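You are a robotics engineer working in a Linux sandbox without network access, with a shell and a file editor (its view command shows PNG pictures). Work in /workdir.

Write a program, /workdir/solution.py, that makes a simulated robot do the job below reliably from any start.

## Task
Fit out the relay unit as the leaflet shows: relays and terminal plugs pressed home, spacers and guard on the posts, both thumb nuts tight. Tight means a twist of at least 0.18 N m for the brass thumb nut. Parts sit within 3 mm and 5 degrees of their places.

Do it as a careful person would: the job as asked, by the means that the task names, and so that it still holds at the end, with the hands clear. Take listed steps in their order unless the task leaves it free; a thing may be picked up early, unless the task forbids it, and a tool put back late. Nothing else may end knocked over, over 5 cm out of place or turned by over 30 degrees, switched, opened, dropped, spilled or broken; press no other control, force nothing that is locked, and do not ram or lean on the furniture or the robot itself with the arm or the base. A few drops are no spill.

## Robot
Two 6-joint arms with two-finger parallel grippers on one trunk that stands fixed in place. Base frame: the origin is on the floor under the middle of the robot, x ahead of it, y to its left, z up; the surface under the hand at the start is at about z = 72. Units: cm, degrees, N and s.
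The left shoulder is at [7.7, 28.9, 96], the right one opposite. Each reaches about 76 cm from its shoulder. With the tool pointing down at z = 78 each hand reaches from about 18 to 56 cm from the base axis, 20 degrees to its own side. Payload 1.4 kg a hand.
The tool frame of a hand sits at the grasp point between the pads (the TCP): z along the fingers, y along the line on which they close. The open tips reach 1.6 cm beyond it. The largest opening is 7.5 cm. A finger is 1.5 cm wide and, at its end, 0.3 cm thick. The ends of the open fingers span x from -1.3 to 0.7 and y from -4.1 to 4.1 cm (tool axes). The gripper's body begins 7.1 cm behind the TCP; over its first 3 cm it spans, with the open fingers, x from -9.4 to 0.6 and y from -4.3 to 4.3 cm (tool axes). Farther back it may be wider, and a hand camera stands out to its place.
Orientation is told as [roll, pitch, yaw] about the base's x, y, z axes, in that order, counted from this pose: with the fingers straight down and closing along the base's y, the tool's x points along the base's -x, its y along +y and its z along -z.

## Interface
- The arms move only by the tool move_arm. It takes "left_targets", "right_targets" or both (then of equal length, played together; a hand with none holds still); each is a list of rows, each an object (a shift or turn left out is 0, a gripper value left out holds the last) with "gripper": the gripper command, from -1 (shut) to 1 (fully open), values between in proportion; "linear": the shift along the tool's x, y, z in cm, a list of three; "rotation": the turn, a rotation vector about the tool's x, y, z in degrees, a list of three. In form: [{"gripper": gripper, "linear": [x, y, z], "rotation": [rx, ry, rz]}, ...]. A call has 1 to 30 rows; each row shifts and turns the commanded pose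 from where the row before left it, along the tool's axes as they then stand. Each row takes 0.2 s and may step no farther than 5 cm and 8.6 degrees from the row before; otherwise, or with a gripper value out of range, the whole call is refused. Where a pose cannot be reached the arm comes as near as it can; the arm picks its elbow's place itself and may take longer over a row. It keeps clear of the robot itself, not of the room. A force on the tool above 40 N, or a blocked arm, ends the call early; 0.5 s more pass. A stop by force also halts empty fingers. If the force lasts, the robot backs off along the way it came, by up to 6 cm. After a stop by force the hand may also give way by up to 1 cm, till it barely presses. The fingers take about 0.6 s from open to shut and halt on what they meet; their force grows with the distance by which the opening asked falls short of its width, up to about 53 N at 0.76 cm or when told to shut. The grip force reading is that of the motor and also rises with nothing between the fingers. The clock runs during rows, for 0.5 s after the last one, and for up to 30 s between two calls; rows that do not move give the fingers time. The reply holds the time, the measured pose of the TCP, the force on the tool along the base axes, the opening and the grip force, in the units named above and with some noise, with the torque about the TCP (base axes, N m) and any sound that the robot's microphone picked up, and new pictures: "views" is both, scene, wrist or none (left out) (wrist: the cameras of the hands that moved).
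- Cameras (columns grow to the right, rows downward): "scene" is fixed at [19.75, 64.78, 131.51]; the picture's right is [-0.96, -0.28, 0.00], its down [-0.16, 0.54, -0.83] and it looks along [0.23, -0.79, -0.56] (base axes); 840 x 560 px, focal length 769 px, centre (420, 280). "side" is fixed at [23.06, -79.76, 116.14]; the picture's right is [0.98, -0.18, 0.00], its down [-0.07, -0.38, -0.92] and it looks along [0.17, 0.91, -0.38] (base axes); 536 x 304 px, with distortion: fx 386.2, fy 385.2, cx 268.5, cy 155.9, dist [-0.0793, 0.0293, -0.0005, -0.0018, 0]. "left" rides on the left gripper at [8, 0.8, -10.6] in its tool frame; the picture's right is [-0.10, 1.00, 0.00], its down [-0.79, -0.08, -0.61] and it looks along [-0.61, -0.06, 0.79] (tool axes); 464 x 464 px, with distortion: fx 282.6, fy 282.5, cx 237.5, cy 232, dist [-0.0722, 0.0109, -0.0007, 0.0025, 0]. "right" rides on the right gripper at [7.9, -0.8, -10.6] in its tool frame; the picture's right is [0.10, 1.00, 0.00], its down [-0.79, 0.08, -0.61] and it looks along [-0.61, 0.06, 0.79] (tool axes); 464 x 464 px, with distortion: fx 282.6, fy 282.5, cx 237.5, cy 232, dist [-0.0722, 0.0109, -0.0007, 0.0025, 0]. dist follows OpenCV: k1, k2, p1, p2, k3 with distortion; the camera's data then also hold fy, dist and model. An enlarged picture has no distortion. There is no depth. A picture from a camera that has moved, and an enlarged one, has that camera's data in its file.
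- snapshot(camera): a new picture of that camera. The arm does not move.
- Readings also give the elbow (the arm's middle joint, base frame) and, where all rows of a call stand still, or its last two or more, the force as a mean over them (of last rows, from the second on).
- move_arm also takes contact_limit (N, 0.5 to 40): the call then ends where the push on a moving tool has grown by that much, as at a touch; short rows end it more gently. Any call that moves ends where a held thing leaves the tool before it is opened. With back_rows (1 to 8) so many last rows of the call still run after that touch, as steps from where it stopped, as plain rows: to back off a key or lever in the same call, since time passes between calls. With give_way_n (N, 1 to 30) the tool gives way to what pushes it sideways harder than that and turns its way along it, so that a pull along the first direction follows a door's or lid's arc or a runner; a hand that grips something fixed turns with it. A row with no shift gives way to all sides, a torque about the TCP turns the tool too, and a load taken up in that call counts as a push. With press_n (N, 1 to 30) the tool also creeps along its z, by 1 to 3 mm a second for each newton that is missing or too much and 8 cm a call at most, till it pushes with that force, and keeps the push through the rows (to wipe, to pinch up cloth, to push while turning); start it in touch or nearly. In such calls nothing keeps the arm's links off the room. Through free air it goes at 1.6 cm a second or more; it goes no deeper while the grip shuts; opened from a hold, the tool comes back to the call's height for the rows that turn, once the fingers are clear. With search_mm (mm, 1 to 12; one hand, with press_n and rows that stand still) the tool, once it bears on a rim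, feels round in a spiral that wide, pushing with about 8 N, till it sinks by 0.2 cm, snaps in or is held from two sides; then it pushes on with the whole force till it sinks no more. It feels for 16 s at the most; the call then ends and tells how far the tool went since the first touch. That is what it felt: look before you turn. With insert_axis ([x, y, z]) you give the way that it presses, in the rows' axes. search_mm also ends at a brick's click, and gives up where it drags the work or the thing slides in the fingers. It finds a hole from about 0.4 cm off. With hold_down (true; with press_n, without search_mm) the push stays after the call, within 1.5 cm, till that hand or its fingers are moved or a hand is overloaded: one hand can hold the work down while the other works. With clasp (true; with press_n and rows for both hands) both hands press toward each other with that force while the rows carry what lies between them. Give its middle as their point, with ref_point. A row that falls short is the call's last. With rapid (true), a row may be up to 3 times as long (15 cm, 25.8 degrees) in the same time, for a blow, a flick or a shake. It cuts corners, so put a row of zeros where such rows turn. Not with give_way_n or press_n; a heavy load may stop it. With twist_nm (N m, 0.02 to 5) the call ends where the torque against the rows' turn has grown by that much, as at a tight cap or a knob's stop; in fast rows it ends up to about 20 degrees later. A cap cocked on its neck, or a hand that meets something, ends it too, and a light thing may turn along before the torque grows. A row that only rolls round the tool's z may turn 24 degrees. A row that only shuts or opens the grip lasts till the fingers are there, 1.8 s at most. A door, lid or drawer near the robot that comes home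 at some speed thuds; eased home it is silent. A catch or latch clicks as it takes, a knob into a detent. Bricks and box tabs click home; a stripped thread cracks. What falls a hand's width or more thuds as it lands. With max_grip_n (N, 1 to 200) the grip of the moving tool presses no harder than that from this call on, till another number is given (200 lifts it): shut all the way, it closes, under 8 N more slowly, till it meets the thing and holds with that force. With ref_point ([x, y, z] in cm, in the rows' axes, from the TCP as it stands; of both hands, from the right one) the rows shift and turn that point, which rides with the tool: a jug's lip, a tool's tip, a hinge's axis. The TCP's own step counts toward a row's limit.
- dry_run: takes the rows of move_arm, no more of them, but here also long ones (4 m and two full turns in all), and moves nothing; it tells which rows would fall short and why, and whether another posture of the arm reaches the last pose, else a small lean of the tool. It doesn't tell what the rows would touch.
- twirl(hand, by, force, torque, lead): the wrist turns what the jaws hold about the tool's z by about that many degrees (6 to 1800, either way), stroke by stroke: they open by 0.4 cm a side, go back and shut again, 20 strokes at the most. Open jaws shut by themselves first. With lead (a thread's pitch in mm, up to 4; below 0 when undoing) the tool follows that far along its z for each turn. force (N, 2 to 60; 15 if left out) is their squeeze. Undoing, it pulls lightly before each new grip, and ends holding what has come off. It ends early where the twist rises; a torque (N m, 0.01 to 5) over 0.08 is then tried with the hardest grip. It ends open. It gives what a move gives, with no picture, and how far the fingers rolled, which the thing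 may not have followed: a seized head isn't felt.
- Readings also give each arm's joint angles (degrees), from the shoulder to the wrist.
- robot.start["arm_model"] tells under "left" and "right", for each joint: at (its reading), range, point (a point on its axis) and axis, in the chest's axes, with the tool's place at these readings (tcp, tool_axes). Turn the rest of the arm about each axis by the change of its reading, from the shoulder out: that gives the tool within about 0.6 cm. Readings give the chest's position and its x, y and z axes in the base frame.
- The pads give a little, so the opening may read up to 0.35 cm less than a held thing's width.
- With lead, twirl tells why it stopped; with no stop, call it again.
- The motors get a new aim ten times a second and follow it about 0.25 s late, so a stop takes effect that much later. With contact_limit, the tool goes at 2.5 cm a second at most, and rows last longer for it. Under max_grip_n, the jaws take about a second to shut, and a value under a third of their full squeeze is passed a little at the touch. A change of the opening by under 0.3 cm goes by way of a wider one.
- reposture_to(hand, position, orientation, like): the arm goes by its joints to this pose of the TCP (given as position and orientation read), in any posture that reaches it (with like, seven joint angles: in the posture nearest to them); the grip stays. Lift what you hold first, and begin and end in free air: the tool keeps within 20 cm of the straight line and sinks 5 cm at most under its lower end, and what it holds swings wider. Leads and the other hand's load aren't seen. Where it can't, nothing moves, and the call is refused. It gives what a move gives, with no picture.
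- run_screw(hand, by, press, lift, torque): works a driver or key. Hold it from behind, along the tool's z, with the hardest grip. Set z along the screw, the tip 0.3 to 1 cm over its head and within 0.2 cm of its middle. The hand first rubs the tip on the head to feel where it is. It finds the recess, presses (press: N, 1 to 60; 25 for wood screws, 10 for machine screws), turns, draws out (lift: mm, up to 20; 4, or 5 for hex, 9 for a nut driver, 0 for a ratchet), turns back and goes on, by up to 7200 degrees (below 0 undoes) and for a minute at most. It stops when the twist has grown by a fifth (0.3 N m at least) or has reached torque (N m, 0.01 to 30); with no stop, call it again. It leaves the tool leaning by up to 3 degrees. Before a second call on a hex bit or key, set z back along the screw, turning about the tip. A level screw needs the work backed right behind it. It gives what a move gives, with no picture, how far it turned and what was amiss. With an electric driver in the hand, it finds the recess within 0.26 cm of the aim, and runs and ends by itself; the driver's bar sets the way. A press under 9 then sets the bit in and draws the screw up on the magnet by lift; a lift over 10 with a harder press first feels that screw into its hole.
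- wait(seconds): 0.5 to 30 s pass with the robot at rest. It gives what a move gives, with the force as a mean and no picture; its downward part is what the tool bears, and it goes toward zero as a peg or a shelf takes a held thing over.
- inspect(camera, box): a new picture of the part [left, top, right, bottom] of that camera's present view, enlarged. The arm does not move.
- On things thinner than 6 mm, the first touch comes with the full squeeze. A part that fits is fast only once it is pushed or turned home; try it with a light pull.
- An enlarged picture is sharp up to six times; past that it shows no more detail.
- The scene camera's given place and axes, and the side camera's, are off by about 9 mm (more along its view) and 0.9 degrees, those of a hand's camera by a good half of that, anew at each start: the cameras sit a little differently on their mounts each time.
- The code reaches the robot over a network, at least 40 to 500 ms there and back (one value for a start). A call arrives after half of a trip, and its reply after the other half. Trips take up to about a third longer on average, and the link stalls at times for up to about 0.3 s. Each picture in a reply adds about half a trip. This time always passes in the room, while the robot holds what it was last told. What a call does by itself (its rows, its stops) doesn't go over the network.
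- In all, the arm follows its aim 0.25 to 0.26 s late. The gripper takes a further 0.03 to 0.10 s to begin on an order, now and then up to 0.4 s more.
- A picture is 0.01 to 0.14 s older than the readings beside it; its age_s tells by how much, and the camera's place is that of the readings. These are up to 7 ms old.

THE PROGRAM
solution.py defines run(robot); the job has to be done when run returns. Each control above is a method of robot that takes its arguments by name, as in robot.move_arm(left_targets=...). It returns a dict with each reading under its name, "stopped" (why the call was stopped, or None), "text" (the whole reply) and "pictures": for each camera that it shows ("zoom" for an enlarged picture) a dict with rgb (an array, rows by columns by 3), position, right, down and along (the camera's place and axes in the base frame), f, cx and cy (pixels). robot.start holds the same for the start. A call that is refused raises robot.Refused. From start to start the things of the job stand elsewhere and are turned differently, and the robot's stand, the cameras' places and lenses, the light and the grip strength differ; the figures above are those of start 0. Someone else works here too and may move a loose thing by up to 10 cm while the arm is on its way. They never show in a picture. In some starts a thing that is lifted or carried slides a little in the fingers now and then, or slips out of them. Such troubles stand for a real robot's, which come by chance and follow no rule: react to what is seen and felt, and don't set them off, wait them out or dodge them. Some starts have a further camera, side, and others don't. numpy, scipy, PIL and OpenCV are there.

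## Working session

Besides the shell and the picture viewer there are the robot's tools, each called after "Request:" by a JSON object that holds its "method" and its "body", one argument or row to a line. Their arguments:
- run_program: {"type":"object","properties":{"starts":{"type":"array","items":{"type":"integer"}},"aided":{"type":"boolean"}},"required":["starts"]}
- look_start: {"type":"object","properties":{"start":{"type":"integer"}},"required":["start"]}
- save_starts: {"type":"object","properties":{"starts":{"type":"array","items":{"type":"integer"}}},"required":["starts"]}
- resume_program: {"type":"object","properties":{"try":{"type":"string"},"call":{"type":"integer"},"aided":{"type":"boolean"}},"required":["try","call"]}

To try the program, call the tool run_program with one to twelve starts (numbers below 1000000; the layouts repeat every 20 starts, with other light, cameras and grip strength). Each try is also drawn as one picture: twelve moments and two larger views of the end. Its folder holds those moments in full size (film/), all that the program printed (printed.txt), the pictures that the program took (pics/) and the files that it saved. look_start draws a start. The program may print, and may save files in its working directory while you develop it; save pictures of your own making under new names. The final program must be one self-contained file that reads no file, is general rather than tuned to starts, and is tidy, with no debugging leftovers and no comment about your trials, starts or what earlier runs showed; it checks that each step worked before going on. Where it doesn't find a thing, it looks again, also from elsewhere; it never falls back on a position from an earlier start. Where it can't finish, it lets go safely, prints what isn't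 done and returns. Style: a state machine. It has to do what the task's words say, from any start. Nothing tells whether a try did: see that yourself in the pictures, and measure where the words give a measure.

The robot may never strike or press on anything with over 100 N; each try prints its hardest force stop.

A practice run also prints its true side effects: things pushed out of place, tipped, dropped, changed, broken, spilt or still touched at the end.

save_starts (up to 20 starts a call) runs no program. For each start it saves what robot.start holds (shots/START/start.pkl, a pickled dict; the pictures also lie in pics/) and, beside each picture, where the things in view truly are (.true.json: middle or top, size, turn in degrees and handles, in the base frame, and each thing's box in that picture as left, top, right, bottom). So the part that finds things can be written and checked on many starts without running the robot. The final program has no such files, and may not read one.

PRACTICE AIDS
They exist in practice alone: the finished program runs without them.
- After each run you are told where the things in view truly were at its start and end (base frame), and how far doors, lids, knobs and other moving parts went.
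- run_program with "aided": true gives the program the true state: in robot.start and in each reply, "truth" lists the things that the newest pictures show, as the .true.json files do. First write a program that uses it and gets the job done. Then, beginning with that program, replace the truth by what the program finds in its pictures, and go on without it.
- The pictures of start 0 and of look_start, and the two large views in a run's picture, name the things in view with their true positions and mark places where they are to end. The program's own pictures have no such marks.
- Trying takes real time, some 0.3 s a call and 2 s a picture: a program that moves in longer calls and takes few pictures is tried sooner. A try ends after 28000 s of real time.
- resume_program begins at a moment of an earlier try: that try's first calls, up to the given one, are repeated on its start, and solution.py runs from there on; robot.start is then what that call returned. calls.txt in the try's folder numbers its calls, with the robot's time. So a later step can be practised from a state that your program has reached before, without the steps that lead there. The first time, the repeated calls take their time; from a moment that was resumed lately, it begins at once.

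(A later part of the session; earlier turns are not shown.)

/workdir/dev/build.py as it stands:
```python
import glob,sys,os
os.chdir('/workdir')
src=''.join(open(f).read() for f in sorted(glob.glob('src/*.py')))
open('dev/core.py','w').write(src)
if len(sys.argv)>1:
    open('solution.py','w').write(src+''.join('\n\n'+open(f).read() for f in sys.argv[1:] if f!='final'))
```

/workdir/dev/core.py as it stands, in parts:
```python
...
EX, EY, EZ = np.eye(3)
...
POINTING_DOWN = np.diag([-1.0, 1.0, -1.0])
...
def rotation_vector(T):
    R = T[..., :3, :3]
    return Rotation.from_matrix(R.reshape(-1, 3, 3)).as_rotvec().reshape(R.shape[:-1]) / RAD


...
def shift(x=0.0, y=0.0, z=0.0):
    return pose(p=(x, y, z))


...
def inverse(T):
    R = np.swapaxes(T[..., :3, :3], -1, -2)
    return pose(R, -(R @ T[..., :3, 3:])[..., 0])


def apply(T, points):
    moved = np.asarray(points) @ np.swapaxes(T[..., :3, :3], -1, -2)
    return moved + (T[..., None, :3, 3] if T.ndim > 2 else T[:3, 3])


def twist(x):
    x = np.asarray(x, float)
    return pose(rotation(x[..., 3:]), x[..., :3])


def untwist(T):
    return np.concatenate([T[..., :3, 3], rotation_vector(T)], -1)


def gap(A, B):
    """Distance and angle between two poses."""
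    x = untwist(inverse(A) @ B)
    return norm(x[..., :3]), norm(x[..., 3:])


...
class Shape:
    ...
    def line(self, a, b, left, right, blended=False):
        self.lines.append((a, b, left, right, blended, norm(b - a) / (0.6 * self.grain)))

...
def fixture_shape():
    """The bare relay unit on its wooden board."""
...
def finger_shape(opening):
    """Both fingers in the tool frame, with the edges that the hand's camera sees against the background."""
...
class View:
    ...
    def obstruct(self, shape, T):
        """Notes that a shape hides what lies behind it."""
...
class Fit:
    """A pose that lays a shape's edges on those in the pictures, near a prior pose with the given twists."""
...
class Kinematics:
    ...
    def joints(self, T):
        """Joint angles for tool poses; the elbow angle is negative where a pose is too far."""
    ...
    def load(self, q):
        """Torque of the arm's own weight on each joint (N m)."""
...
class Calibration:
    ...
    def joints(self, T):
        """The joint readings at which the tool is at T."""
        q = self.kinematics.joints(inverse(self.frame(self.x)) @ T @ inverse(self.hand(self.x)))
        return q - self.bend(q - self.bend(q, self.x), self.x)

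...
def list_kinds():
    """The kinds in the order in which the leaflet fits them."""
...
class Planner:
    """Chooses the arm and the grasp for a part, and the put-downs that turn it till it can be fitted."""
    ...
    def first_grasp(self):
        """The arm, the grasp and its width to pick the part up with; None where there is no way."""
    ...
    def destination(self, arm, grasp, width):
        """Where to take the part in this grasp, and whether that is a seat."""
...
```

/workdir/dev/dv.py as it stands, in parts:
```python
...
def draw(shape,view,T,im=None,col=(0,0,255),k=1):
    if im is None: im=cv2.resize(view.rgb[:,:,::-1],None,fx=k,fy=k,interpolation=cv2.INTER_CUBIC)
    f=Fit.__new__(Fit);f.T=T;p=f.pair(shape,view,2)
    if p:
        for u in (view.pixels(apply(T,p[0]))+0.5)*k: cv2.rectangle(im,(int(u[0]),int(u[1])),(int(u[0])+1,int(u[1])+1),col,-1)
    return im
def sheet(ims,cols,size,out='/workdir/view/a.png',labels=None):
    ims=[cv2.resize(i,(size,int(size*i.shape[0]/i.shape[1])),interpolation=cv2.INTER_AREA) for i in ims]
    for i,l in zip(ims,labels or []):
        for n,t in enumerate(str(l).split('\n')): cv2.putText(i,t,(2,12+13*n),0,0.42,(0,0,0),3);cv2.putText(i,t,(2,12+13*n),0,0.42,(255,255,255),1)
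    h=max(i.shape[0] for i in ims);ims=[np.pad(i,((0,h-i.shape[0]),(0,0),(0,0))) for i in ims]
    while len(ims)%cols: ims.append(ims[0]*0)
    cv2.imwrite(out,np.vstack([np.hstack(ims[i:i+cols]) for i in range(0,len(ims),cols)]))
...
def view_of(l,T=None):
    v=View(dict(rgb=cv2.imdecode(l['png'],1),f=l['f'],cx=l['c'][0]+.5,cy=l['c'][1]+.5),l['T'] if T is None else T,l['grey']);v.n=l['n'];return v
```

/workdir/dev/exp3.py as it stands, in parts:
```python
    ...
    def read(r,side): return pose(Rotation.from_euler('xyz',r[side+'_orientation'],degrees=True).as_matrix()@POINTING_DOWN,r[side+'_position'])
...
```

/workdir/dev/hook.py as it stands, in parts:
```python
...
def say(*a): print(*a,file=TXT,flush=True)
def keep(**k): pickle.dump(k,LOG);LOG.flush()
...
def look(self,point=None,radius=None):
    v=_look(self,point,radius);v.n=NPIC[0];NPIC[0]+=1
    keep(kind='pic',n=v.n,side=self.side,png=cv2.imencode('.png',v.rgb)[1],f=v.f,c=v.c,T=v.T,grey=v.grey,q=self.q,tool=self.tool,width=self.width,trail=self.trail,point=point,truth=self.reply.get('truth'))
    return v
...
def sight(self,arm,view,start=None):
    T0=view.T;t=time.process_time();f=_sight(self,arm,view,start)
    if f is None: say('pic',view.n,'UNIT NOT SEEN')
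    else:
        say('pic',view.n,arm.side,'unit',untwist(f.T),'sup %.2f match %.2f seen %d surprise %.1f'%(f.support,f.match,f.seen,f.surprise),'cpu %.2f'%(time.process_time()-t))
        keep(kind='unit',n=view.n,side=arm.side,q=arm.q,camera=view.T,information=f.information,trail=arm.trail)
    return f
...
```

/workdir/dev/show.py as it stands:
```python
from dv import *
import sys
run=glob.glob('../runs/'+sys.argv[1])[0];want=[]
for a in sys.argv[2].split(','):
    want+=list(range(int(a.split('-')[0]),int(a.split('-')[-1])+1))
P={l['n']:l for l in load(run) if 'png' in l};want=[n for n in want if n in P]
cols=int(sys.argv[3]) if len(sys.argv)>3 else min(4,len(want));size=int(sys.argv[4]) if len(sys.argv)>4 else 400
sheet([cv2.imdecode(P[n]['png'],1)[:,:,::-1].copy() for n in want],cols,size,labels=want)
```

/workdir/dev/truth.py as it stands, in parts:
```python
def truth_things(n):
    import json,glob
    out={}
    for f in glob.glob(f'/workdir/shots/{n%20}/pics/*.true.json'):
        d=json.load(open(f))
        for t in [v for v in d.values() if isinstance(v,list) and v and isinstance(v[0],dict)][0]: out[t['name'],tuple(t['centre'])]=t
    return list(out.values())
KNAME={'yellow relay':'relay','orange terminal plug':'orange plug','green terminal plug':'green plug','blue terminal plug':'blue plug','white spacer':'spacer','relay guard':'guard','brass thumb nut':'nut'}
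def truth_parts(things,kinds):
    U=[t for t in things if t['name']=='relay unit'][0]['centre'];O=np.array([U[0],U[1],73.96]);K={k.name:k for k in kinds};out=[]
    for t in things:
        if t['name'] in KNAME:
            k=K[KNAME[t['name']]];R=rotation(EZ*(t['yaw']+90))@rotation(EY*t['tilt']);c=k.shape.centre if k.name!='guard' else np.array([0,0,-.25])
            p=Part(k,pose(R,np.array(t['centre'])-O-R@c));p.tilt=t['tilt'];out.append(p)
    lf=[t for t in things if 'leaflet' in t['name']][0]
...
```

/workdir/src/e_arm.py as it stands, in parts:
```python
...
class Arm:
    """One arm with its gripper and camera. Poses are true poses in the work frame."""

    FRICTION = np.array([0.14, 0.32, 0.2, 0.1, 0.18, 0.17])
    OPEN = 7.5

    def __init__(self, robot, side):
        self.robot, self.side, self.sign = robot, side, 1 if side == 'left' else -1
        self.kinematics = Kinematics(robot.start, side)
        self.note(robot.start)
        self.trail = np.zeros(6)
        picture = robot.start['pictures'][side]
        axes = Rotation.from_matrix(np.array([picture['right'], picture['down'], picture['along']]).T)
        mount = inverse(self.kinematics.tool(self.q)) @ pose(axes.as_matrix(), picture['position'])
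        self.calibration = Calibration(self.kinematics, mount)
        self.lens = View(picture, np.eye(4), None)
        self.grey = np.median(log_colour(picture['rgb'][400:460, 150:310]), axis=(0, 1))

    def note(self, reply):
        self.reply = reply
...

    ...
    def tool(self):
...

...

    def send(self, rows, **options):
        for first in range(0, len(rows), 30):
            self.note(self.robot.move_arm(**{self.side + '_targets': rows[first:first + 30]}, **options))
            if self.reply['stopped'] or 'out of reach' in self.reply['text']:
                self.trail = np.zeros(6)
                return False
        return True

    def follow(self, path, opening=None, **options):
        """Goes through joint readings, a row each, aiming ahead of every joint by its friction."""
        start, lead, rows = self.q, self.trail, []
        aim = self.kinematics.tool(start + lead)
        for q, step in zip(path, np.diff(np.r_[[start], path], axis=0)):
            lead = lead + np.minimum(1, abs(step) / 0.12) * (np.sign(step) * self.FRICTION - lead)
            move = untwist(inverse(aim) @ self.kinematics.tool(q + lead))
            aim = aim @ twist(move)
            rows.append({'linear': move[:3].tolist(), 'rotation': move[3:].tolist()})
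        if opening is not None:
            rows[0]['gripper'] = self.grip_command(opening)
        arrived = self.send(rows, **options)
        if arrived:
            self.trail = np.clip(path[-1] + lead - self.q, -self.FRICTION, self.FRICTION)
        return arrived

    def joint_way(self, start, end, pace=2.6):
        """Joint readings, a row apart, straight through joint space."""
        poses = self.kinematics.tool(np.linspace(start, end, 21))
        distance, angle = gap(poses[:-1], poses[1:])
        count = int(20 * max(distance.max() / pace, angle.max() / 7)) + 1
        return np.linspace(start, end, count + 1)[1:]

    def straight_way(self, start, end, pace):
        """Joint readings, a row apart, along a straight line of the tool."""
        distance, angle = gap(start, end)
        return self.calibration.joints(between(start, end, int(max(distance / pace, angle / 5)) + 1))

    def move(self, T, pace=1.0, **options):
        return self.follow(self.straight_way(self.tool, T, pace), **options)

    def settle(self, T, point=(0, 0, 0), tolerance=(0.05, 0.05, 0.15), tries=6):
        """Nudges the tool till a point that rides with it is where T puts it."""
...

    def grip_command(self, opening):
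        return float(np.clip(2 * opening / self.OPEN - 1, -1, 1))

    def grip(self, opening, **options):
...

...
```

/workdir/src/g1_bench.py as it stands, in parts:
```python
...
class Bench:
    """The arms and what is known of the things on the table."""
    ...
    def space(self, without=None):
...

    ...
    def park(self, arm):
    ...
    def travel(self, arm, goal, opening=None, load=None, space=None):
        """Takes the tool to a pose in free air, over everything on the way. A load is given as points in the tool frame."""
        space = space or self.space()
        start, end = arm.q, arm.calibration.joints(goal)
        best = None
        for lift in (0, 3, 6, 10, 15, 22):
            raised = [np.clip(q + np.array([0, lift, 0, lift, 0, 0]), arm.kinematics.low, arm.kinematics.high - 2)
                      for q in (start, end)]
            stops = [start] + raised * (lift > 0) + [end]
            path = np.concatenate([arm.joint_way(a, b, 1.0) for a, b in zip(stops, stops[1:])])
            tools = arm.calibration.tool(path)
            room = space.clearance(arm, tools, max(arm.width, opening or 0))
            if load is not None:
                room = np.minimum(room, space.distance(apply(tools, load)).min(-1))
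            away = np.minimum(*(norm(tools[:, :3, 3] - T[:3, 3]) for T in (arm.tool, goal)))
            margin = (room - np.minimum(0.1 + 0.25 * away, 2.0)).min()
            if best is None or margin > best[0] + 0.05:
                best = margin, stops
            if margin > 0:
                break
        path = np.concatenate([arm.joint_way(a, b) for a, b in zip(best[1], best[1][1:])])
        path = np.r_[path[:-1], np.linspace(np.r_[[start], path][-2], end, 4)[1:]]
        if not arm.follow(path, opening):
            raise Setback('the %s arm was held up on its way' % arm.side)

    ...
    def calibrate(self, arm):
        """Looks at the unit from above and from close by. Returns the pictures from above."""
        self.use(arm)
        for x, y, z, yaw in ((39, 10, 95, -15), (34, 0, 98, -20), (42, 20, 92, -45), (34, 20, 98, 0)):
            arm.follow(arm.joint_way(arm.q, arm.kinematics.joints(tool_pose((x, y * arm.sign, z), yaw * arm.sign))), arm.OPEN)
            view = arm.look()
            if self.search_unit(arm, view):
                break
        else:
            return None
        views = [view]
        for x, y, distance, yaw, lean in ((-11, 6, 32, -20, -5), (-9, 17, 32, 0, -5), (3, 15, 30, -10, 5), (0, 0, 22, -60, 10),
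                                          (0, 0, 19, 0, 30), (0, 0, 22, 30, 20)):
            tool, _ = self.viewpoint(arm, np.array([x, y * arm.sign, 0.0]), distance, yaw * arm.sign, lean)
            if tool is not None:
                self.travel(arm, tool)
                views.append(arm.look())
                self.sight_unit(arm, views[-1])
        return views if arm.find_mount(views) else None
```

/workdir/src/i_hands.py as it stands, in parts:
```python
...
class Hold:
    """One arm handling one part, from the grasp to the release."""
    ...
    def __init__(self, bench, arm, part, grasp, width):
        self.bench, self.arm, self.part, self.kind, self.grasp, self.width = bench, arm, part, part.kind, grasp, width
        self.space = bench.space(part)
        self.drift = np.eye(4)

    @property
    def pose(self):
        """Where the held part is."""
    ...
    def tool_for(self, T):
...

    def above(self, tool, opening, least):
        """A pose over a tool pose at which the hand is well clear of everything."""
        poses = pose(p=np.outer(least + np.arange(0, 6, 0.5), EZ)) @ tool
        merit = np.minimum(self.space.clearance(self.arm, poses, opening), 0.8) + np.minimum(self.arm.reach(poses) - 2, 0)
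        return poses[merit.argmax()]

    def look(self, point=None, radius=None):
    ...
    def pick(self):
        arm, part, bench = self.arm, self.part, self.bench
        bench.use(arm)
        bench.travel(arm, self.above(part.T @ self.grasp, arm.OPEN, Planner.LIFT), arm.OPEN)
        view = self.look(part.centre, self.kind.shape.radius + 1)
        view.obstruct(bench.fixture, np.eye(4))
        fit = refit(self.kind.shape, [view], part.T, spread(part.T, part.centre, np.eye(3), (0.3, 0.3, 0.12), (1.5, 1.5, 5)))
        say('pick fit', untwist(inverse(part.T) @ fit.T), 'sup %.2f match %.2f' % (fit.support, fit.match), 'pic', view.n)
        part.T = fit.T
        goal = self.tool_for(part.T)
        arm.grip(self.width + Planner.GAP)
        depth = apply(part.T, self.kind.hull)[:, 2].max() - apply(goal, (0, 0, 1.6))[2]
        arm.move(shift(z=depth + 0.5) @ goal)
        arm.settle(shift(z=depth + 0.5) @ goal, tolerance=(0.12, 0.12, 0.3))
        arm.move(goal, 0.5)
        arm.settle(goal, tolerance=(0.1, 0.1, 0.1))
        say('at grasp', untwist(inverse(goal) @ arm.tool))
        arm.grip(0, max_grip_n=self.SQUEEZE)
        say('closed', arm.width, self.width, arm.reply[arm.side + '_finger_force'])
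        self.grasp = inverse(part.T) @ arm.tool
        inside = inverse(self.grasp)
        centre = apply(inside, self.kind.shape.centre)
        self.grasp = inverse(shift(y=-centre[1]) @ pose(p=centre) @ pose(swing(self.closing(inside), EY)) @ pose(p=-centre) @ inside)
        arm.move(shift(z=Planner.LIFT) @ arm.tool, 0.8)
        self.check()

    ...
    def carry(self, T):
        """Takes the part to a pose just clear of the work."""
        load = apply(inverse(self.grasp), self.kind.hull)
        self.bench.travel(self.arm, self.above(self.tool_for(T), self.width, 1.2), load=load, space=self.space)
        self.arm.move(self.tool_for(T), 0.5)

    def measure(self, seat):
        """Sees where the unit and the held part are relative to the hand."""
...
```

```bash
cd /workdir; python3 - <<'E'
s=open('src/e_arm.py').read()
s=s.replace("    FRICTION = np.array([0.14, 0.32, 0.2, 0.1, 0.18, 0.17])\n","    FRICTION = np.array([0.12, 0.3, 0.08, 0.08, 0.15, 0.12])\n    PLAY = np.array([0.5, 1.0, 1.0, 0.9, 0.6, 0.6])\n")
s=s.replace("        self.trail = np.zeros(6)\n        picture","        self.goal, self.lead = self.q, np.zeros(6)\n        picture")
a=s.index("    def send(");b=s.index("    def grip_command")
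s=s[:a]+'''    def send(self, rows, **options):
        self.heard = ''
        for first in range(0, len(rows), 30):
            self.note(self.robot.move_arm(**{self.side + '_targets': rows[first:first + 30]}, **options))
            self.heard += ' '.join(line for line in self.reply['text'].splitlines() if line.startswith('heard'))
            if self.reply['stopped'] or 'out of reach' in self.reply['text']:
                self.goal, self.lead = self.q, np.zeros(6)
                return False
        return True

    def follow(self, path, opening=None, touching=False, **options):
        """Goes through joint readings, a row each, aiming ahead of every joint by its friction."""
        aim, rows = self.kinematics.tool(self.goal + self.lead), []
        for q in path:
            step, self.goal = q - self.goal, q
            self.lead = self.lead + np.minimum(1, abs(step) / 0.15) * (np.sign(step) * self.FRICTION - self.lead)
            move = untwist(inverse(aim) @ self.kinematics.tool(q + self.lead))
            aim = aim @ twist(move)
            rows.append({'linear': move[:3].tolist(), 'rotation': move[3:].tolist()})
        if opening is not None:
            rows[0]['gripper'] = self.grip_command(opening)
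        arrived = self.send(rows, **options)
        if not touching:
            self.goal = np.clip(self.goal, self.q - self.PLAY, self.q + self.PLAY)
        return arrived

    def joint_way(self, start, end, pace=2.6):
        """Joint readings, a row apart, straight through joint space."""
        poses = self.kinematics.tool(np.linspace(start, end, 21))
        distance, angle = gap(poses[:-1], poses[1:])
        count = int(20 * max(distance.max() / pace, angle.max() / 7)) + 1
        return np.linspace(start, end, count + 1)[1:]

    def move(self, T, pace=1.0, **options):
        """Goes straight to a pose, easing into it."""
        start = self.calibration.tool(self.goal)
        distance, angle = gap(start, T)
        count = int(max(distance / pace, angle / 5)) + 3
        share = np.interp(np.arange(1, count + 1), (0, count - 2, count - 1, count), (0, count - 2, count - 1.45, count - 1.25))
        path = start @ twist(np.outer(share / share[-1], untwist(inverse(start) @ T)))
        return self.follow(self.calibration.joints(path), **options)

'''+s[b:]
open('src/e_arm.py','w').write(s)
s=open('src/g1_bench.py').read()
s=s.replace("start, end = arm.q, arm.calibration.joints(goal)","start, end = arm.goal, arm.calibration.joints(goal)").replace("arm.joint_way(arm.q,","arm.joint_way(arm.goal,")
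open('src/g1_bench.py','w').write(s)
s=open('src/i_hands.py').read()
s=s.replace('''        arm.move(shift(z=depth + 0.5) @ goal)
        arm.settle(shift(z=depth + 0.5) @ goal, tolerance=(0.12, 0.12, 0.3))
        arm.move(goal, 0.5)
        arm.settle(goal, tolerance=(0.1, 0.1, 0.1))
''','''        self.lower(part.T, (depth + 0.5, 0.35, 0))
''')
s=s.replace('''        self.drift = np.eye(4)

''','''        self.drift, self.trim = np.eye(4), np.zeros(3)

''',1)
s=s.replace('''    def above(self''','''    def lower(self, T, heights, pace=0.25):
        """Comes down over T by stages, trimming the aim by what each stage was off."""
        for height in heights:
            wanted = shift(z=height) @ T
            self.arm.move(shift(*self.trim) @ self.tool_for(wanted), pace)
            miss = self.pose[:3, 3] - wanted[:3, 3]
            say('   lower %.2f' % height, miss, rotation_vector(self.pose @ inverse(wanted)), 'trim', self.trim)
            self.trim = np.clip(self.trim - 0.5 * miss, -0.3, 0.3)

    def above(self''')
s=s.replace('''        self.arm.move(self.tool_for(T), 0.5)
''','''        self.trim = np.zeros(3)
''')
open('src/i_hands.py','w').write(s)
s=open('dev/hook.py').read()
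s=s.replace("trail=self.trail,","").replace(",trail=arm.trail","")
s+='''
def scene(b,arm,point,r=3.5,cam='scene'):
    p=SCENE[cam];T=pose(np.array([p['right'],p['down'],p['along']]).T,p['position'])
    X=apply(inverse(T),point+arm.calibration.origin);u=X[:2]/X[2]*p['f']+(p['cx'],p['cy']);h=r/X[2]*p['f']+18
    z=b.robot.inspect(camera=cam,box=[int(u[0]-h),int(u[1]-h),int(u[0]+h),int(u[1]+h)])['pictures']['zoom']
    keep(kind='scene',n=NPIC[0],png=cv2.imencode('.png',z['rgb'])[1]);say('scene pic',NPIC[0]);NPIC[0]+=1
import re,os
SCENE={}
def st(arm):
    t=' '.join(l for l in arm.reply['text'].split('\\n') if not l.startswith(('left_','right_','chest','clock','truth')))
    t=re.sub(r"(left|right) joints allow[^]]*\\]",'',t)
    return f"F {np.array(arm.reply[arm.side+'_ft_force'])} M {np.array(arm.reply[arm.side+'_torque'])} w {arm.width} "+t[:300]
class Counted:
    def __init__(s,robot,n=0): s.r=robot;s.n=n;s.start=robot.start;s.Refused=robot.Refused
    def __getattr__(s,k):
        if k.startswith('__') or k=='r': raise AttributeError(k)
        f=getattr(s.r,k)
        def g(**a):
            s.n+=1;return f(**a)
        return g
    def __getstate__(s): return {'n':s.n}
class Pk(pickle.Pickler):
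    def reducer_override(s,o):
        if isinstance(o,type) and o.__name__ in globals() and globals()[o.__name__] is o and o.__module__!='builtins' and not o.__module__.startswith('scipy'): return (eval,('__import__("builtins").SOL[%r]'%o.__name__,))
        return NotImplemented
import builtins;builtins.SOL=globals()
def checkpoint(robot,state,tag):
    with open(f'cp{robot.n}.pkl','wb') as f: Pk(f).dump((robot,state,SCENE,NPIC[0]))
    say('checkpoint',robot.n,tag)
def restore(robot,path):
    c,state,sc,n=pickle.load(open(path,'rb'));c.__init__(robot,c.n);SCENE.update(sc);NPIC[0]=n;return c,state
def begin(robot):
    keep(kind='start',start={k:v for k,v in robot.start.items() if k!='pictures'})
    SCENE.update({k:{a:x for a,x in p.items() if a!='rgb'} for k,p in robot.start['pictures'].items()});return Counted(robot)
'''
open('dev/hook.py','w').write(s)
E
cat > dev/exp4.py <<'E'
def run(robot):
    n=int(os.getcwd().split('start')[-1]);robot=begin(robot)
    b=Bench(robot);kinds=list_kinds();O,b.parts,b.leaflet=truth_parts(truth_things(n),kinds)
    for arm in b.arms[::-1]: b.park(arm)
    for arm in b.arms: b.calibrate(arm)
    for k in kinds[4:]:
      for seat in k.seats:
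        for p in [p for p in b.parts if p.kind is k and p.seat is None and p.tilt==0]:
            pl=Planner(b,p,[seat]);g=pl.first_grasp()
            if g and pl.destination(*g)[1]: break
        else: continue
        checkpoint(robot,(b,kinds),k.name)
        arm=g[0];S=pl.destination(*g)[0];say('\n====',k.name,arm.side,'width',g[2],'tool at seat',rotation_vector(S@g[1]@pose(POINTING_DOWN)))
        h=Hold(b,arm,p,g[1],g[2]);h.pick();e=k.entry
        for attempt in range(3):
            h.carry(shift(z=e+0.5)@S);h.lower(S,[e+1.0]);h.measure(S);h.lower(S,[e+.7,e+.45]);h.measure(S);h.lower(S,[e+.25]);scene(b,arm,S[:3,3]+EZ*e)
            if k.name=='nut': checkpoint(robot,(b,kinds,h,S),'nut hover')
            for z in(e-.2,e-.6,e-1.0):
                arm.move(shift(*h.trim)@h.tool_for(shift(z=z)@S),0.1,touching=True);say('down %.2f'%z,untwist(inverse(S)@h.pose),st(arm))
            h.measure(S);d=untwist(inverse(S)@h.pose);say('seen',d);scene(b,arm,S[:3,3]+EZ*e)
            if k.name=='nut': return
            if d[2]<e-0.5: break
        for z in np.linspace(e-1,-0.4,4)[1:]:
            arm.move(shift(*h.trim)@h.tool_for(shift(z=z)@S),0.3,touching=True);say('down %.2f'%z,untwist(inverse(S)@h.pose),st(arm))
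        arm.grip(h.width+0.9);arm.move(shift(z=5)@arm.tool);h.look(S[:3,3]+EZ,6)
        p.T=p.seat=S
E
python3 dev/build.py dev/hook.py dev/truth.py dev/exp4.py
```

```text
(no output)
```

Request:
{"method": "run_program", "body": {
  "starts": [2,13]
}}

```text
start 2: the program ran to its end; ended at 236 s after 153 calls; force stops 0; side effects: relay nut0 is still touched; picture: runs/013_start2/film.png
truly, at the start (base frame, cm): white spacer middle [34.9, 5.1, 75.3], turned 121.0 degrees; white spacer middle [38.0, 11.5, 75.3], turned -117.0 degrees; relay guard middle [32.8, -16.1, 74.3], turned -92.0 degrees; yellow relay middle [33.9, 0.6, 75.0], turned 132.0 degrees; yellow relay middle [41.9, 7.5, 75.0], turned 68.0 degrees; yellow relay middle [27.3, 9.1, 75.0], turned 95.0 degrees; orange terminal plug middle [46.3, 7.6, 73.9], turned 108.0 degrees; green terminal plug middle [33.2, 12.0, 73.9], turned 16.0 degrees; blue terminal plug middle [25.2, -19.1, 73.0], turned -94.0 degrees; brass thumb nut middle [59.2, -30.6, 72.6], turned 12.0 degrees; brass thumb nut middle [27.5, -0.6, 73.5], turned -134.0 degrees; relay unit middle [43.7, -5.3, 76.7], turned -90.0 degrees; relay unit leaflet middle [62.0, -4.6, 86.5], turned -89.0 degrees
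truly, at the end (base frame, cm): white spacer middle [45.5, -12.2, 76.5], turned 153.0 degrees; white spacer middle [45.5, 1.5, 76.5], turned -176.0 degrees; relay guard middle [32.8, -16.1, 74.3], turned -92.0 degrees; yellow relay middle [33.9, 0.6, 75.0], turned 132.0 degrees; yellow relay middle [41.9, 7.5, 75.0], turned 68.0 degrees; yellow relay middle [27.3, 9.1, 75.0], turned 95.0 degrees; orange terminal plug middle [46.3, 7.6, 73.9], turned 108.0 degrees; green terminal plug middle [33.2, 12.0, 73.9], turned 16.0 degrees; blue terminal plug middle [25.2, -19.1, 73.0], turned -94.0 degrees; brass thumb nut middle [45.5, -12.1, 80.6], turned 105.0 degrees; brass thumb nut middle [27.5, -0.6, 73.5], turned -134.0 degrees; relay unit middle [43.7, -5.3, 76.7], turned -90.0 degrees; relay unit leaflet middle [62.0, -4.6, 86.5], turned -89.0 degrees

start 13: the program ran to its end; ended at 247 s after 151 calls; force stops 0; side effects: relay nut0 is still touched; picture: runs/013_start13/film.png
truly, at the start (base frame, cm): white spacer middle [57.3, 19.5, 74.4], turned -104.0 degrees; white spacer middle [34.5, 0.5, 75.3], turned 146.0 degrees; relay guard middle [34.2, -14.3, 74.6], turned -87.0 degrees; yellow relay middle [36.5, 13.3, 75.0], turned -177.0 degrees; yellow relay middle [46.2, -12.7, 75.0], turned 28.0 degrees; yellow relay middle [42.0, 21.9, 74.1], turned -107.0 degrees; orange terminal plug middle [23.8, 4.7, 73.0], turned 170.0 degrees; green terminal plug middle [27.6, 15.8, 73.9], turned -60.0 degrees; blue terminal plug middle [50.3, -23.4, 73.9], turned 74.0 degrees; brass thumb nut middle [26.6, -11.8, 73.5], turned 66.0 degrees; brass thumb nut middle [45.8, -18.9, 73.5], turned -162.0 degrees; relay unit middle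 [43.7, -0.3, 76.7], turned -90.0 degrees; relay unit leaflet middle [61.7, -5.4, 86.5], turned -92.0 degrees
truly, at the end (base frame, cm): white spacer middle [47.0, -7.2, 76.5], turned -170.0 degrees; white spacer middle [45.5, 6.4, 76.5], turned 91.0 degrees; relay guard middle [34.2, -14.3, 74.6], turned -87.0 degrees; yellow relay middle [36.5, 13.3, 75.0], turned -177.0 degrees; yellow relay middle [46.2, -12.7, 75.0], turned 28.0 degrees; yellow relay middle [42.0, 21.9, 74.1], turned -107.0 degrees; orange terminal plug middle [23.8, 4.7, 73.0], turned 170.0 degrees; green terminal plug middle [27.6, 15.8, 73.9], turned -60.0 degrees; blue terminal plug middle [50.3, -23.4, 73.9], turned 74.0 degrees; brass thumb nut middle [45.3, -7.2, 80.6], turned -7.0 degrees; brass thumb nut middle [45.8, -18.9, 73.5], turned -162.0 degrees; relay unit middle [43.6, -0.4, 76.7], turned -91.0 degrees; relay unit leaflet middle [61.7, -5.4, 86.5], turned -92.0 degrees
```

```bash
cd /workdir; sed -n '/checkpoint/,$p' runs/013_start2/out.txt | cut -c1-200 | head -150
```

```text
checkpoint 31 spacer

==== spacer right width 1.4 tool at seat [15.69 -15.69 89.00]
pick fit [0.12 0.06 -0.14 -0.53 0.20 -0.21] sup 0.81 match 0.58 pic 14
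   lower 2.23 [-0.08 -0.02 0.15] [-0.11 0.17 0.18] trim [0.00 0.00 0.00]
   lower 0.35 [-0.16 0.11 0.07] [0.07 0.04 0.28] trim [0.04 0.01 -0.07]
   lower 0.00 [0.06 -0.03 -0.05] [0.08 0.03 -0.02] trim [0.12 -0.04 -0.11]
at grasp [0.02 -0.07 0.05 -0.06 -0.06 0.04]
closed 1.26 1.4 26.0
in hand [-0.11 0.01 -0.00 0.05 0.22 0.06] sup 0.86 match 0.33 pic 15
   lower 7.60 [0.17 0.04 0.19] [0.22 -0.30 -0.03] trim [0.00 0.00 0.00]
unit [-0.12 0.10 -0.02] [-0.14 0.00 0.13] sup 0.85 seen 1227
in hand [0.01 -0.01 -0.02 -0.09 0.06 0.15] sup 0.98 match 0.54 pic 17
   lower 7.30 [-0.12 -0.13 -0.13] [-0.16 0.12 -0.01] trim [-0.08 -0.02 -0.10]
   lower 7.05 [-0.03 -0.01 0.04] [-0.08 -0.07 0.02] trim [-0.02 0.04 -0.03]
unit [-0.10 0.05 -0.01] [-0.16 -0.00 0.06] sup 0.85 seen 1225
in hand [0.04 -0.00 -0.05 0.09 -0.20 0.09] sup 0.99 match 0.57 pic 19
   lower 6.85 [0.05 0.05 0.10] [0.20 -0.22 0.01] trim [-0.01 0.05 -0.05]
scene pic 20
down 6.40 [-0.04 -0.00 6.40 -0.07 -0.01 0.01] F [0.40 0.20 0.20] M [-0.04 0.01 -0.02] w 1.26 
down 6.00 [-0.04 0.04 6.05 0.02 0.03 -0.02] F [5.20 1.20 1.00] M [-0.01 0.07 0.01] w 1.26 
down 5.60 [-0.04 0.06 5.61 0.02 0.03 -0.12] F [0.60 0.00 0.70] M [-0.02 0.03 0.02] w 1.26 
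unit [-0.14 0.01 -0.12] [-0.21 0.04 0.07] sup 0.84 seen 1175
in hand [0.02 -0.00 -0.03 -0.00 -0.29 0.12] sup 0.96 match 0.45 pic 22
seen [0.02 0.05 5.52 -0.17 0.20 -0.23]
scene pic 23
down 3.60 [-0.01 -0.01 3.50 -0.37 -0.22 0.11] F [1.50 0.10 0.80] M [0.01 0.06 0.00] w 1.26 
down 1.60 [0.06 -0.04 1.45 -0.23 -0.03 0.04] F [-3.00 -2.00 -0.30] M [-0.04 0.05 -0.06] w 1.26 
down -0.40 [-0.01 -0.01 -0.11 0.04 0.11 0.14] F [0.70 -0.40 3.90] M [-0.03 0.04 0.03] w 1.26 
checkpoint 63 spacer

==== spacer left width 1.4 tool at seat [-15.69 -15.69 -89.00]
pick fit [-0.14 -0.16 -0.17 -0.32 0.05 1.18] sup 0.94 match 0.89 pic 25
   lower 2.23 [-0.02 -0.10 0.07] [-0.03 0.18 -0.16] trim [0.00 0.00 0.00]
   lower 0.35 [-0.02 -0.06 0.06] [-0.09 0.05 -0.06] trim [0.01 0.05 -0.03]
   lower 0.00 [0.00 -0.05 0.08] [-0.10 0.05 -0.06] trim [0.02 0.08 -0.06]
at grasp [-0.05 -0.04 -0.06 0.12 0.00 0.02]
closed 1.33 1.4 26.2
in hand [-0.05 0.00 -0.00 0.35 -1.05 0.00] sup 0.79 match 0.46 pic 26
   lower 7.60 [-0.05 -0.00 0.11] [0.13 0.02 0.06] trim [0.00 0.00 0.00]
unit [0.14 0.20 0.03] [0.23 -0.39 0.24] sup 0.86 seen 1218
in hand [0.06 0.01 -0.07 0.03 -0.21 0.10] sup 0.78 match 0.50 pic 28
   lower 7.30 [-0.01 -0.12 0.01] [-0.06 -0.02 -0.05] trim [0.03 0.00 -0.06]
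   lower 7.05 [0.05 -0.06 -0.04] [-0.17 -0.02 0.05] trim [0.03 0.06 -0.06]
unit [0.08 0.12 0.02] [0.25 -0.33 0.17] sup 0.86 seen 1225
in hand [0.02 0.00 -0.04 0.01 -0.08 0.05] sup 0.77 match 0.51 pic 30
   lower 6.85 [-0.04 -0.01 -0.06] [-0.14 0.13 -0.01] trim [0.01 0.09 -0.04]
scene pic 31
down 6.40 [0.01 0.00 6.58 -0.03 -0.24 0.02] F [0.10 0.50 1.40] M [-0.01 0.03 0.01] w 1.33 
down 6.00 [0.00 0.01 6.57 0.06 -0.23 0.06] F [1.50 -1.20 3.40] M [0.06 -0.04 0.04] w 1.33 
down 5.60 [0.01 0.01 6.56 0.06 -0.23 0.06] F [2.90 -2.10 5.30] M [0.15 0.02 -0.03] w 1.33 
unit [0.02 0.06 0.05] [0.18 -0.28 0.05] sup 0.85 seen 1206
in hand [0.01 -0.00 0.00 -0.06 -0.10 0.03] sup 0.78 match 0.51 pic 33
seen [0.09 -0.05 6.58 0.08 -0.40 -0.07]
scene pic 34
   lower 7.60 [-0.07 -0.03 -0.26] [0.09 0.13 -0.12] trim [0.00 0.00 0.00]
unit [0.08 0.11 0.02] [0.20 -0.30 0.15] sup 0.85 seen 1230
in hand [0.01 0.00 -0.01 0.01 -0.03 0.01] sup 0.75 match 0.49 pic 36
   lower 7.30 [-0.03 0.07 -0.10] [0.08 0.11 -0.04] trim [0.04 0.01 0.13]
   lower 7.05 [-0.05 -0.02 -0.07] [-0.01 0.01 -0.11] trim [0.05 -0.02 0.18]
unit [0.11 0.16 0.01] [0.24 -0.36 0.21] sup 0.86 seen 1212
in hand [-0.00 0.00 -0.00 0.02 0.07 0.01] sup 0.77 match 0.49 pic 38
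   lower 6.85 [-0.02 0.04 0.09] [0.09 -0.03 -0.07] trim [0.07 -0.01 0.21]
scene pic 39
down 6.40 [-0.08 0.07 6.54 -0.16 0.17 0.07] F [-9.90 5.70 -1.10] M [-0.01 -0.03 -0.01] w 1.33 
down 6.00 [0.10 0.12 6.56 0.23 -0.10 -0.00] F [2.90 -0.80 3.40] M [0.08 -0.01 -0.02] w 1.33 
down 5.60 [0.09 0.12 6.54 0.32 -0.20 0.03] F [-0.10 -0.50 3.60] M [0.06 0.03 -0.04] w 1.33 
unit [0.12 0.16 0.05] [0.22 -0.37 0.21] sup 0.86 seen 1195
in hand [0.01 0.00 -0.00 0.04 -0.18 -0.00] sup 0.72 match 0.54 pic 41
seen [0.10 0.11 6.58 0.29 -0.39 0.01]
scene pic 42
   lower 7.60 [-0.15 -0.10 -0.00] [0.09 -0.18 -0.01] trim [0.00 0.00 0.00]
unit [0.07 0.13 0.05] [0.18 -0.33 0.17] sup 0.86 seen 1235
in hand [-0.00 -0.00 -0.00 -0.03 0.07 0.02] sup 0.75 match 0.47 pic 44
   lower 7.30 [-0.13 0.01 -0.05] [0.12 -0.08 0.00] trim [0.08 0.05 0.00]
   lower 7.05 [0.04 0.01 -0.07] [0.03 -0.27 0.07] trim [0.14 0.05 0.03]
unit [-0.04 0.03 0.01] [0.25 -0.22 0.05] sup 0.86 seen 1223
in hand [-0.00 -0.00 -0.00 -0.01 0.09 0.01] sup 0.78 match 0.54 pic 46
   lower 6.85 [-0.01 -0.09 0.09] [-0.10 -0.19 -0.05] trim [0.12 0.04 0.06]
scene pic 47
down 6.40 [-0.19 -0.05 6.39 -0.09 -0.02 0.15] F [-3.80 2.60 0.00] M [0.02 0.04 0.03] w 1.33 
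down 6.00 [-0.13 0.02 6.07 0.19 -0.10 0.15] F [0.60 -0.30 1.50] M [0.02 0.02 0.01] w 1.33 
down 5.60 [-0.18 -0.05 5.65 0.10 -0.11 0.11] F [-1.40 0.30 0.60] M [0.00 -0.01 0.02] w 1.33 
unit [0.03 0.05 0.04] [0.27 -0.25 0.08] sup 0.85 seen 1139
in hand [0.01 0.00 -0.01 -0.02 -0.10 0.02] sup 0.78 match 0.57 pic 49
seen [-0.20 0.02 5.69 0.15 -0.20 0.12]
scene pic 50
down 3.60 [-0.09 0.03 3.79 0.16 -0.20 0.02] F [-1.30 0.50 1.10] M [0.02 0.03 -0.01] w 1.33 
down 1.60 [-0.15 0.07 2.21 0.27 -0.31 0.16] F [0.00 0.10 1.30] M [0.05 0.11 0.03] w 1.33 
down -0.40 [-0.09 0.03 0.30 0.20 -0.42 0.12] F [5.00 -2.60 2.10] M [-0.06 0.10 -0.01] w 1.33 
checkpoint 127 nut

==== nut right width 2.6 tool at seat [1.31 -9.94 14.96]
pick fit [0.23 -0.44 0.00 -0.22 0.04 0.20] sup 0.54 match 0.55 pic 52
   lower 1.19 [0.01 -0.10 0.07] [-0.18 -0.06 -0.02] trim [0.00 0.00 0.00]
   lower 0.35 [0.01 -0.05 0.13] [-0.26 -0.26 -0.08] trim [-0.01 0.05 -0.03]
   lower 0.00 [0.11 0.02 -0.11] [-0.16 -0.25 -0.08] trim [-0.01 0.08 -0.10]
at grasp [0.02 0.11 0.11 -0.19 -0.21 0.12]
closed 2.52 2.6 27.0
in hand [0.09 0.01 0.02 0.26 -0.08 -0.14] sup 0.56 match 0.58 pic 53
   lower 2.40 [-0.01 -0.09 -0.18] [0.07 -0.12 0.31] trim [0.00 0.00 0.00]
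unit [0.00 -0.10 -0.04] [-0.01 0.07 -0.02] sup 0.94 seen 873
in hand [0.01 0.00 -0.02 0.18 0.25 -0.04] sup 0.66 match 0.77 pic 55
   lower 2.10 [-0.01 -0.06 0.11] [0.14 0.01 0.45] trim [0.01 0.05 0.09]
   lower 1.85 [0.16 0.03 0.07] [0.29 -0.27 0.47] trim [0.01 0.08 0.03]
unit [0.02 -0.09 -0.03] [-0.05 0.04 -0.05] sup 0.95 seen 870
in hand [0.01 -0.00 -0.01 0.01 0.07 0.01] sup 0.66 match 0.78 pic 57
   lower 1.65 [0.11 0.07 0.13] [0.23 -0.23 0.43] trim [-0.07 0.07 0.00]
scene pic 58
checkpoint 147 nut hover
down 1.20 [-0.05 -0.01 1.20 -0.07 0.18 0.41] F [-0.20 -1.50 0.50] M [-0.03 0.01 0.02] w 2.52 
down 0.80 [0.02 -0.01 0.77 -0.08 0.09 0.41] F [-2.70 -1.30 -0.20] M [0.03 0.03 -0.01] w 2.52 
down 0.40 [0.03 -0.01 0.66 -0.06 0.29 0.42] F [-0.60 0.00 1.80] M [0.01 0.01 0.02] w 2.52 
unit [0.04 -0.10 -0.04] [-0.05 0.06 0.01] sup 0.95 seen 873
in hand [-0.00 -0.00 -0.01 -0.09 0.54 -0.02] sup 0.66 match 0.78 pic 60
seen [0.04 0.01 0.66 -0.15 -0.27 0.51]
scene pic 61
```

```bash
cd /workdir/dev; python3 show.py 013_start2 19,20,29,30,33,34,46,49,52,57,58,61 4 420;  sed -n '/checkpoint/,$p' ../runs/013_start13/out.txt | grep -E "====|^down|^seen|^unit" | cut -c1-160
```

```text
==== spacer left width 1.4 tool at seat [-31.30 -31.30 -85.99]
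unit [0.02 -0.07 0.08] [-0.14 -0.17 -0.03] sup 0.94 seen 286
unit [-0.10 -0.19 0.11] [-0.15 -0.18 -0.21] sup 0.93 seen 320
down 6.40 [0.03 0.15 6.61 0.16 0.03 0.04] F [2.30 -1.80 2.20] M [0.11 0.02 0.05] w 1.32 
down 6.00 [0.07 0.12 6.57 0.09 -0.07 -0.03] F [-1.00 0.60 2.10] M [0.10 0.03 0.02] w 1.32 
down 5.60 [0.07 0.15 6.58 0.08 -0.17 -0.03] F [0.60 -0.30 3.30] M [0.15 0.06 0.03] w 1.32 
unit [-0.07 -0.17 0.15] [-0.19 -0.25 -0.09] sup 0.91 seen 317
seen [0.07 0.18 6.57 0.16 0.20 0.14]
unit [-0.10 -0.20 0.17] [-0.19 -0.23 -0.15] sup 0.94 seen 283
unit [-0.06 -0.18 0.12] [-0.16 -0.21 -0.14] sup 0.93 seen 304
down 6.40 [0.01 -0.01 6.59 -0.08 -0.05 0.14] F [1.80 -0.40 1.50] M [0.05 0.06 0.01] w 1.32 
down 6.00 [0.09 -0.05 6.58 -0.16 -0.36 -0.03] F [-0.90 1.70 2.10] M [0.07 0.07 -0.01] w 1.32 
down 5.60 [0.20 -0.12 6.49 -0.15 -0.35 -0.03] F [-6.80 6.00 3.30] M [0.10 0.13 -0.06] w 1.32 
unit [0.08 -0.04 0.21] [-0.22 -0.24 0.06] sup 0.92 seen 313
seen [0.08 0.01 6.58 0.02 -0.07 0.22]
unit [0.00 -0.12 0.12] [-0.11 -0.26 -0.10] sup 0.95 seen 273
unit [-0.08 -0.19 0.12] [-0.11 -0.16 -0.19] sup 0.93 seen 302
down 6.40 [-0.06 0.03 6.60 0.02 0.40 -0.17] F [-0.60 0.60 1.10] M [0.08 0.00 0.00] w 1.32 
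down 6.00 [0.01 0.03 6.57 -0.05 0.10 -0.13] F [1.60 -0.60 2.60] M [0.13 0.09 0.03] w 1.32 
down 5.60 [0.07 0.02 6.52 0.01 -0.00 -0.15] F [-0.30 0.20 4.30] M [0.16 0.04 0.04] w 1.32 
unit [-0.03 -0.12 0.18] [-0.20 -0.22 -0.05] sup 0.90 seen 315
seen [0.02 0.07 6.57 0.10 0.16 0.02]
down 3.60 [0.40 0.10 6.45 -0.45 -2.18 -0.10] F [-1.70 1.70 9.30] M [0.19 0.18 0.01] w 1.32 
down 1.60 [0.82 0.83 3.67 0.85 -2.50 -0.32] F [2.50 0.70 6.00] M [0.09 0.03 0.00] w 1.32 
down -0.40 [0.65 1.57 1.02 2.21 -2.15 0.24] F [1.80 1.40 1.60] M [-0.04 0.17 -0.04] w 1.32 
==== spacer left width 1.4 tool at seat [-15.69 -15.69 -89.00]
unit [-0.03 0.03 0.02] [0.05 0.03 0.59] sup 0.74 seen 1213
unit [-0.05 0.02 0.03] [0.09 0.03 0.60] sup 0.78 seen 1217
down 6.40 [-0.10 0.07 6.39 -0.07 0.12 0.17] F [-1.40 0.50 0.90] M [0.06 0.04 0.01] w 1.32 
down 6.00 [-0.01 0.01 5.97 -0.06 0.13 0.17] F [0.40 0.30 1.20] M [0.03 0.06 0.01] w 1.32 
down 5.60 [-0.07 0.01 5.70 -0.06 0.13 0.17] F [0.20 -1.00 0.30] M [0.05 0.02 0.05] w 1.32 
unit [-0.09 0.01 0.04] [0.12 -0.07 0.72] sup 0.80 seen 1176
seen [-0.04 0.02 5.72 -0.13 0.20 0.25]
down 3.60 [-0.06 0.01 3.66 -0.02 0.13 0.31] F [-0.10 0.20 1.00] M [0.06 -0.01 0.00] w 1.32 
down 1.60 [-0.06 -0.01 1.65 -0.11 0.04 0.07] F [-4.80 1.50 1.60] M [0.03 0.07 0.09] w 1.32 
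down -0.40 [-0.06 0.10 -0.08 -0.11 0.15 -0.10] F [-1.30 -0.10 2.30] M [0.04 0.02 0.01] w 1.32 
==== nut right width 2.6 tool at seat [2.62 -19.89 14.85]
unit [0.16 0.20 0.10] [-0.03 -0.10 0.63] sup 0.92 seen 851
unit [0.14 0.17 0.12] [-0.11 -0.15 0.67] sup 0.91 seen 822
down 1.20 [0.07 0.01 1.25 0.06 0.26 0.14] F [-0.10 -0.30 -1.10] M [-0.02 0.03 0.03] w 2.35 
down 0.80 [0.00 -0.03 0.82 0.02 0.12 0.08] F [-1.50 -1.50 0.60] M [-0.01 0.01 0.01] w 2.35 
down 0.40 [0.10 0.00 0.60 0.06 0.05 0.11] F [-0.20 0.00 1.40] M [0.10 -0.06 0.04] w 2.35 
unit [0.17 0.10 0.12] [-0.15 -0.16 0.55] sup 0.90 seen 825
seen [0.07 -0.08 0.58 -0.46 -0.14 -0.03]
```

View /workdir/view/a.png

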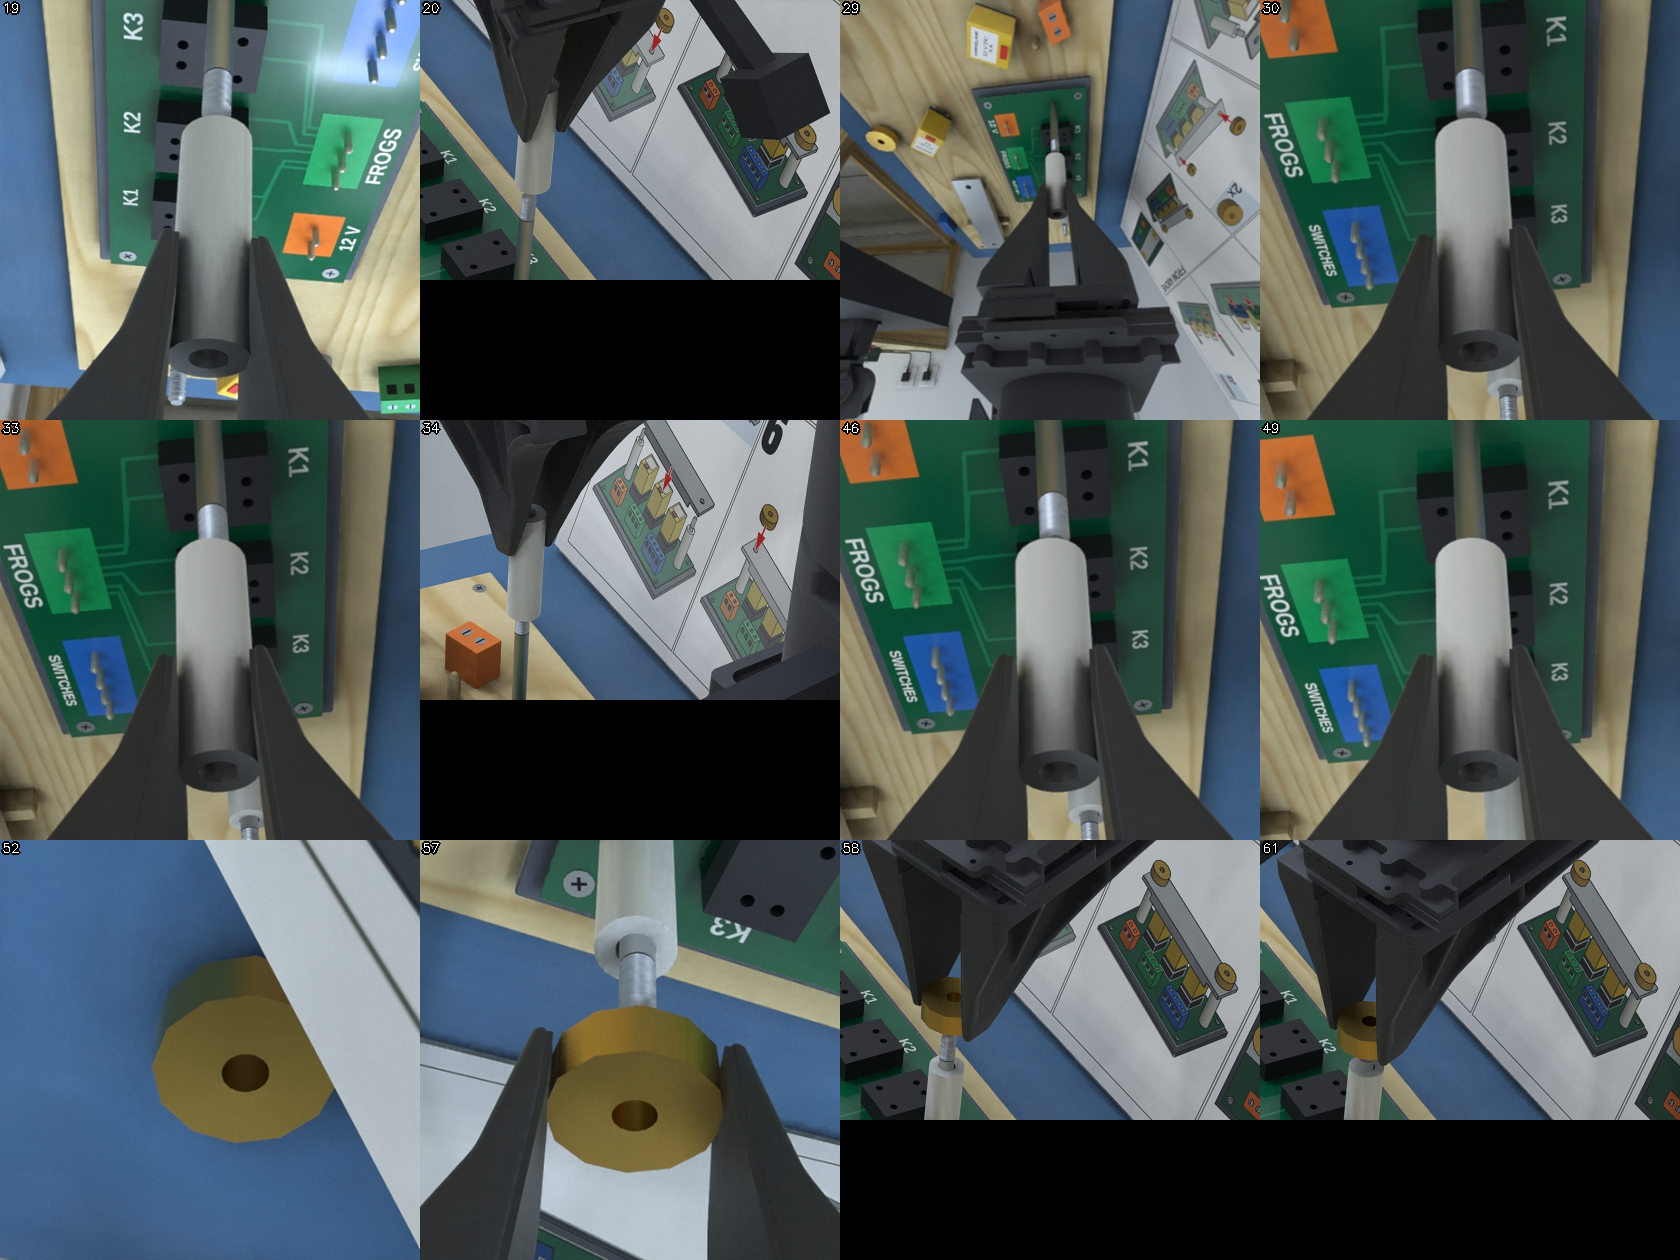

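```bash
cd /workdir/dev; cat > t19.py <<'E'
from dv import *
L=load('../runs/013_start2');P={l['n']:l for l in L if 'png' in l};F=fixture_shape();ims=[]
for n in(45,18):
    vs=[view_of(P[k]) for k in(n,n+1)]
    for v in vs: v.obstruct(finger_shape(P[n]['width']),P[n]['tool'])
    f=Fit(F,vs,np.eye(4),np.eye(4),np.eye(6),(10,6,4,3,2.5));print(untwist(f.T))
    ims.append(draw(F,vs[1],f.T,k=2))
sheet(ims,2,850)
E
python3 t19.py
```

```text
[-0.00 -0.08 0.01 -0.36 0.39 -0.05]
[0.11 -0.03 0.03 0.26 0.11 -0.05]
```

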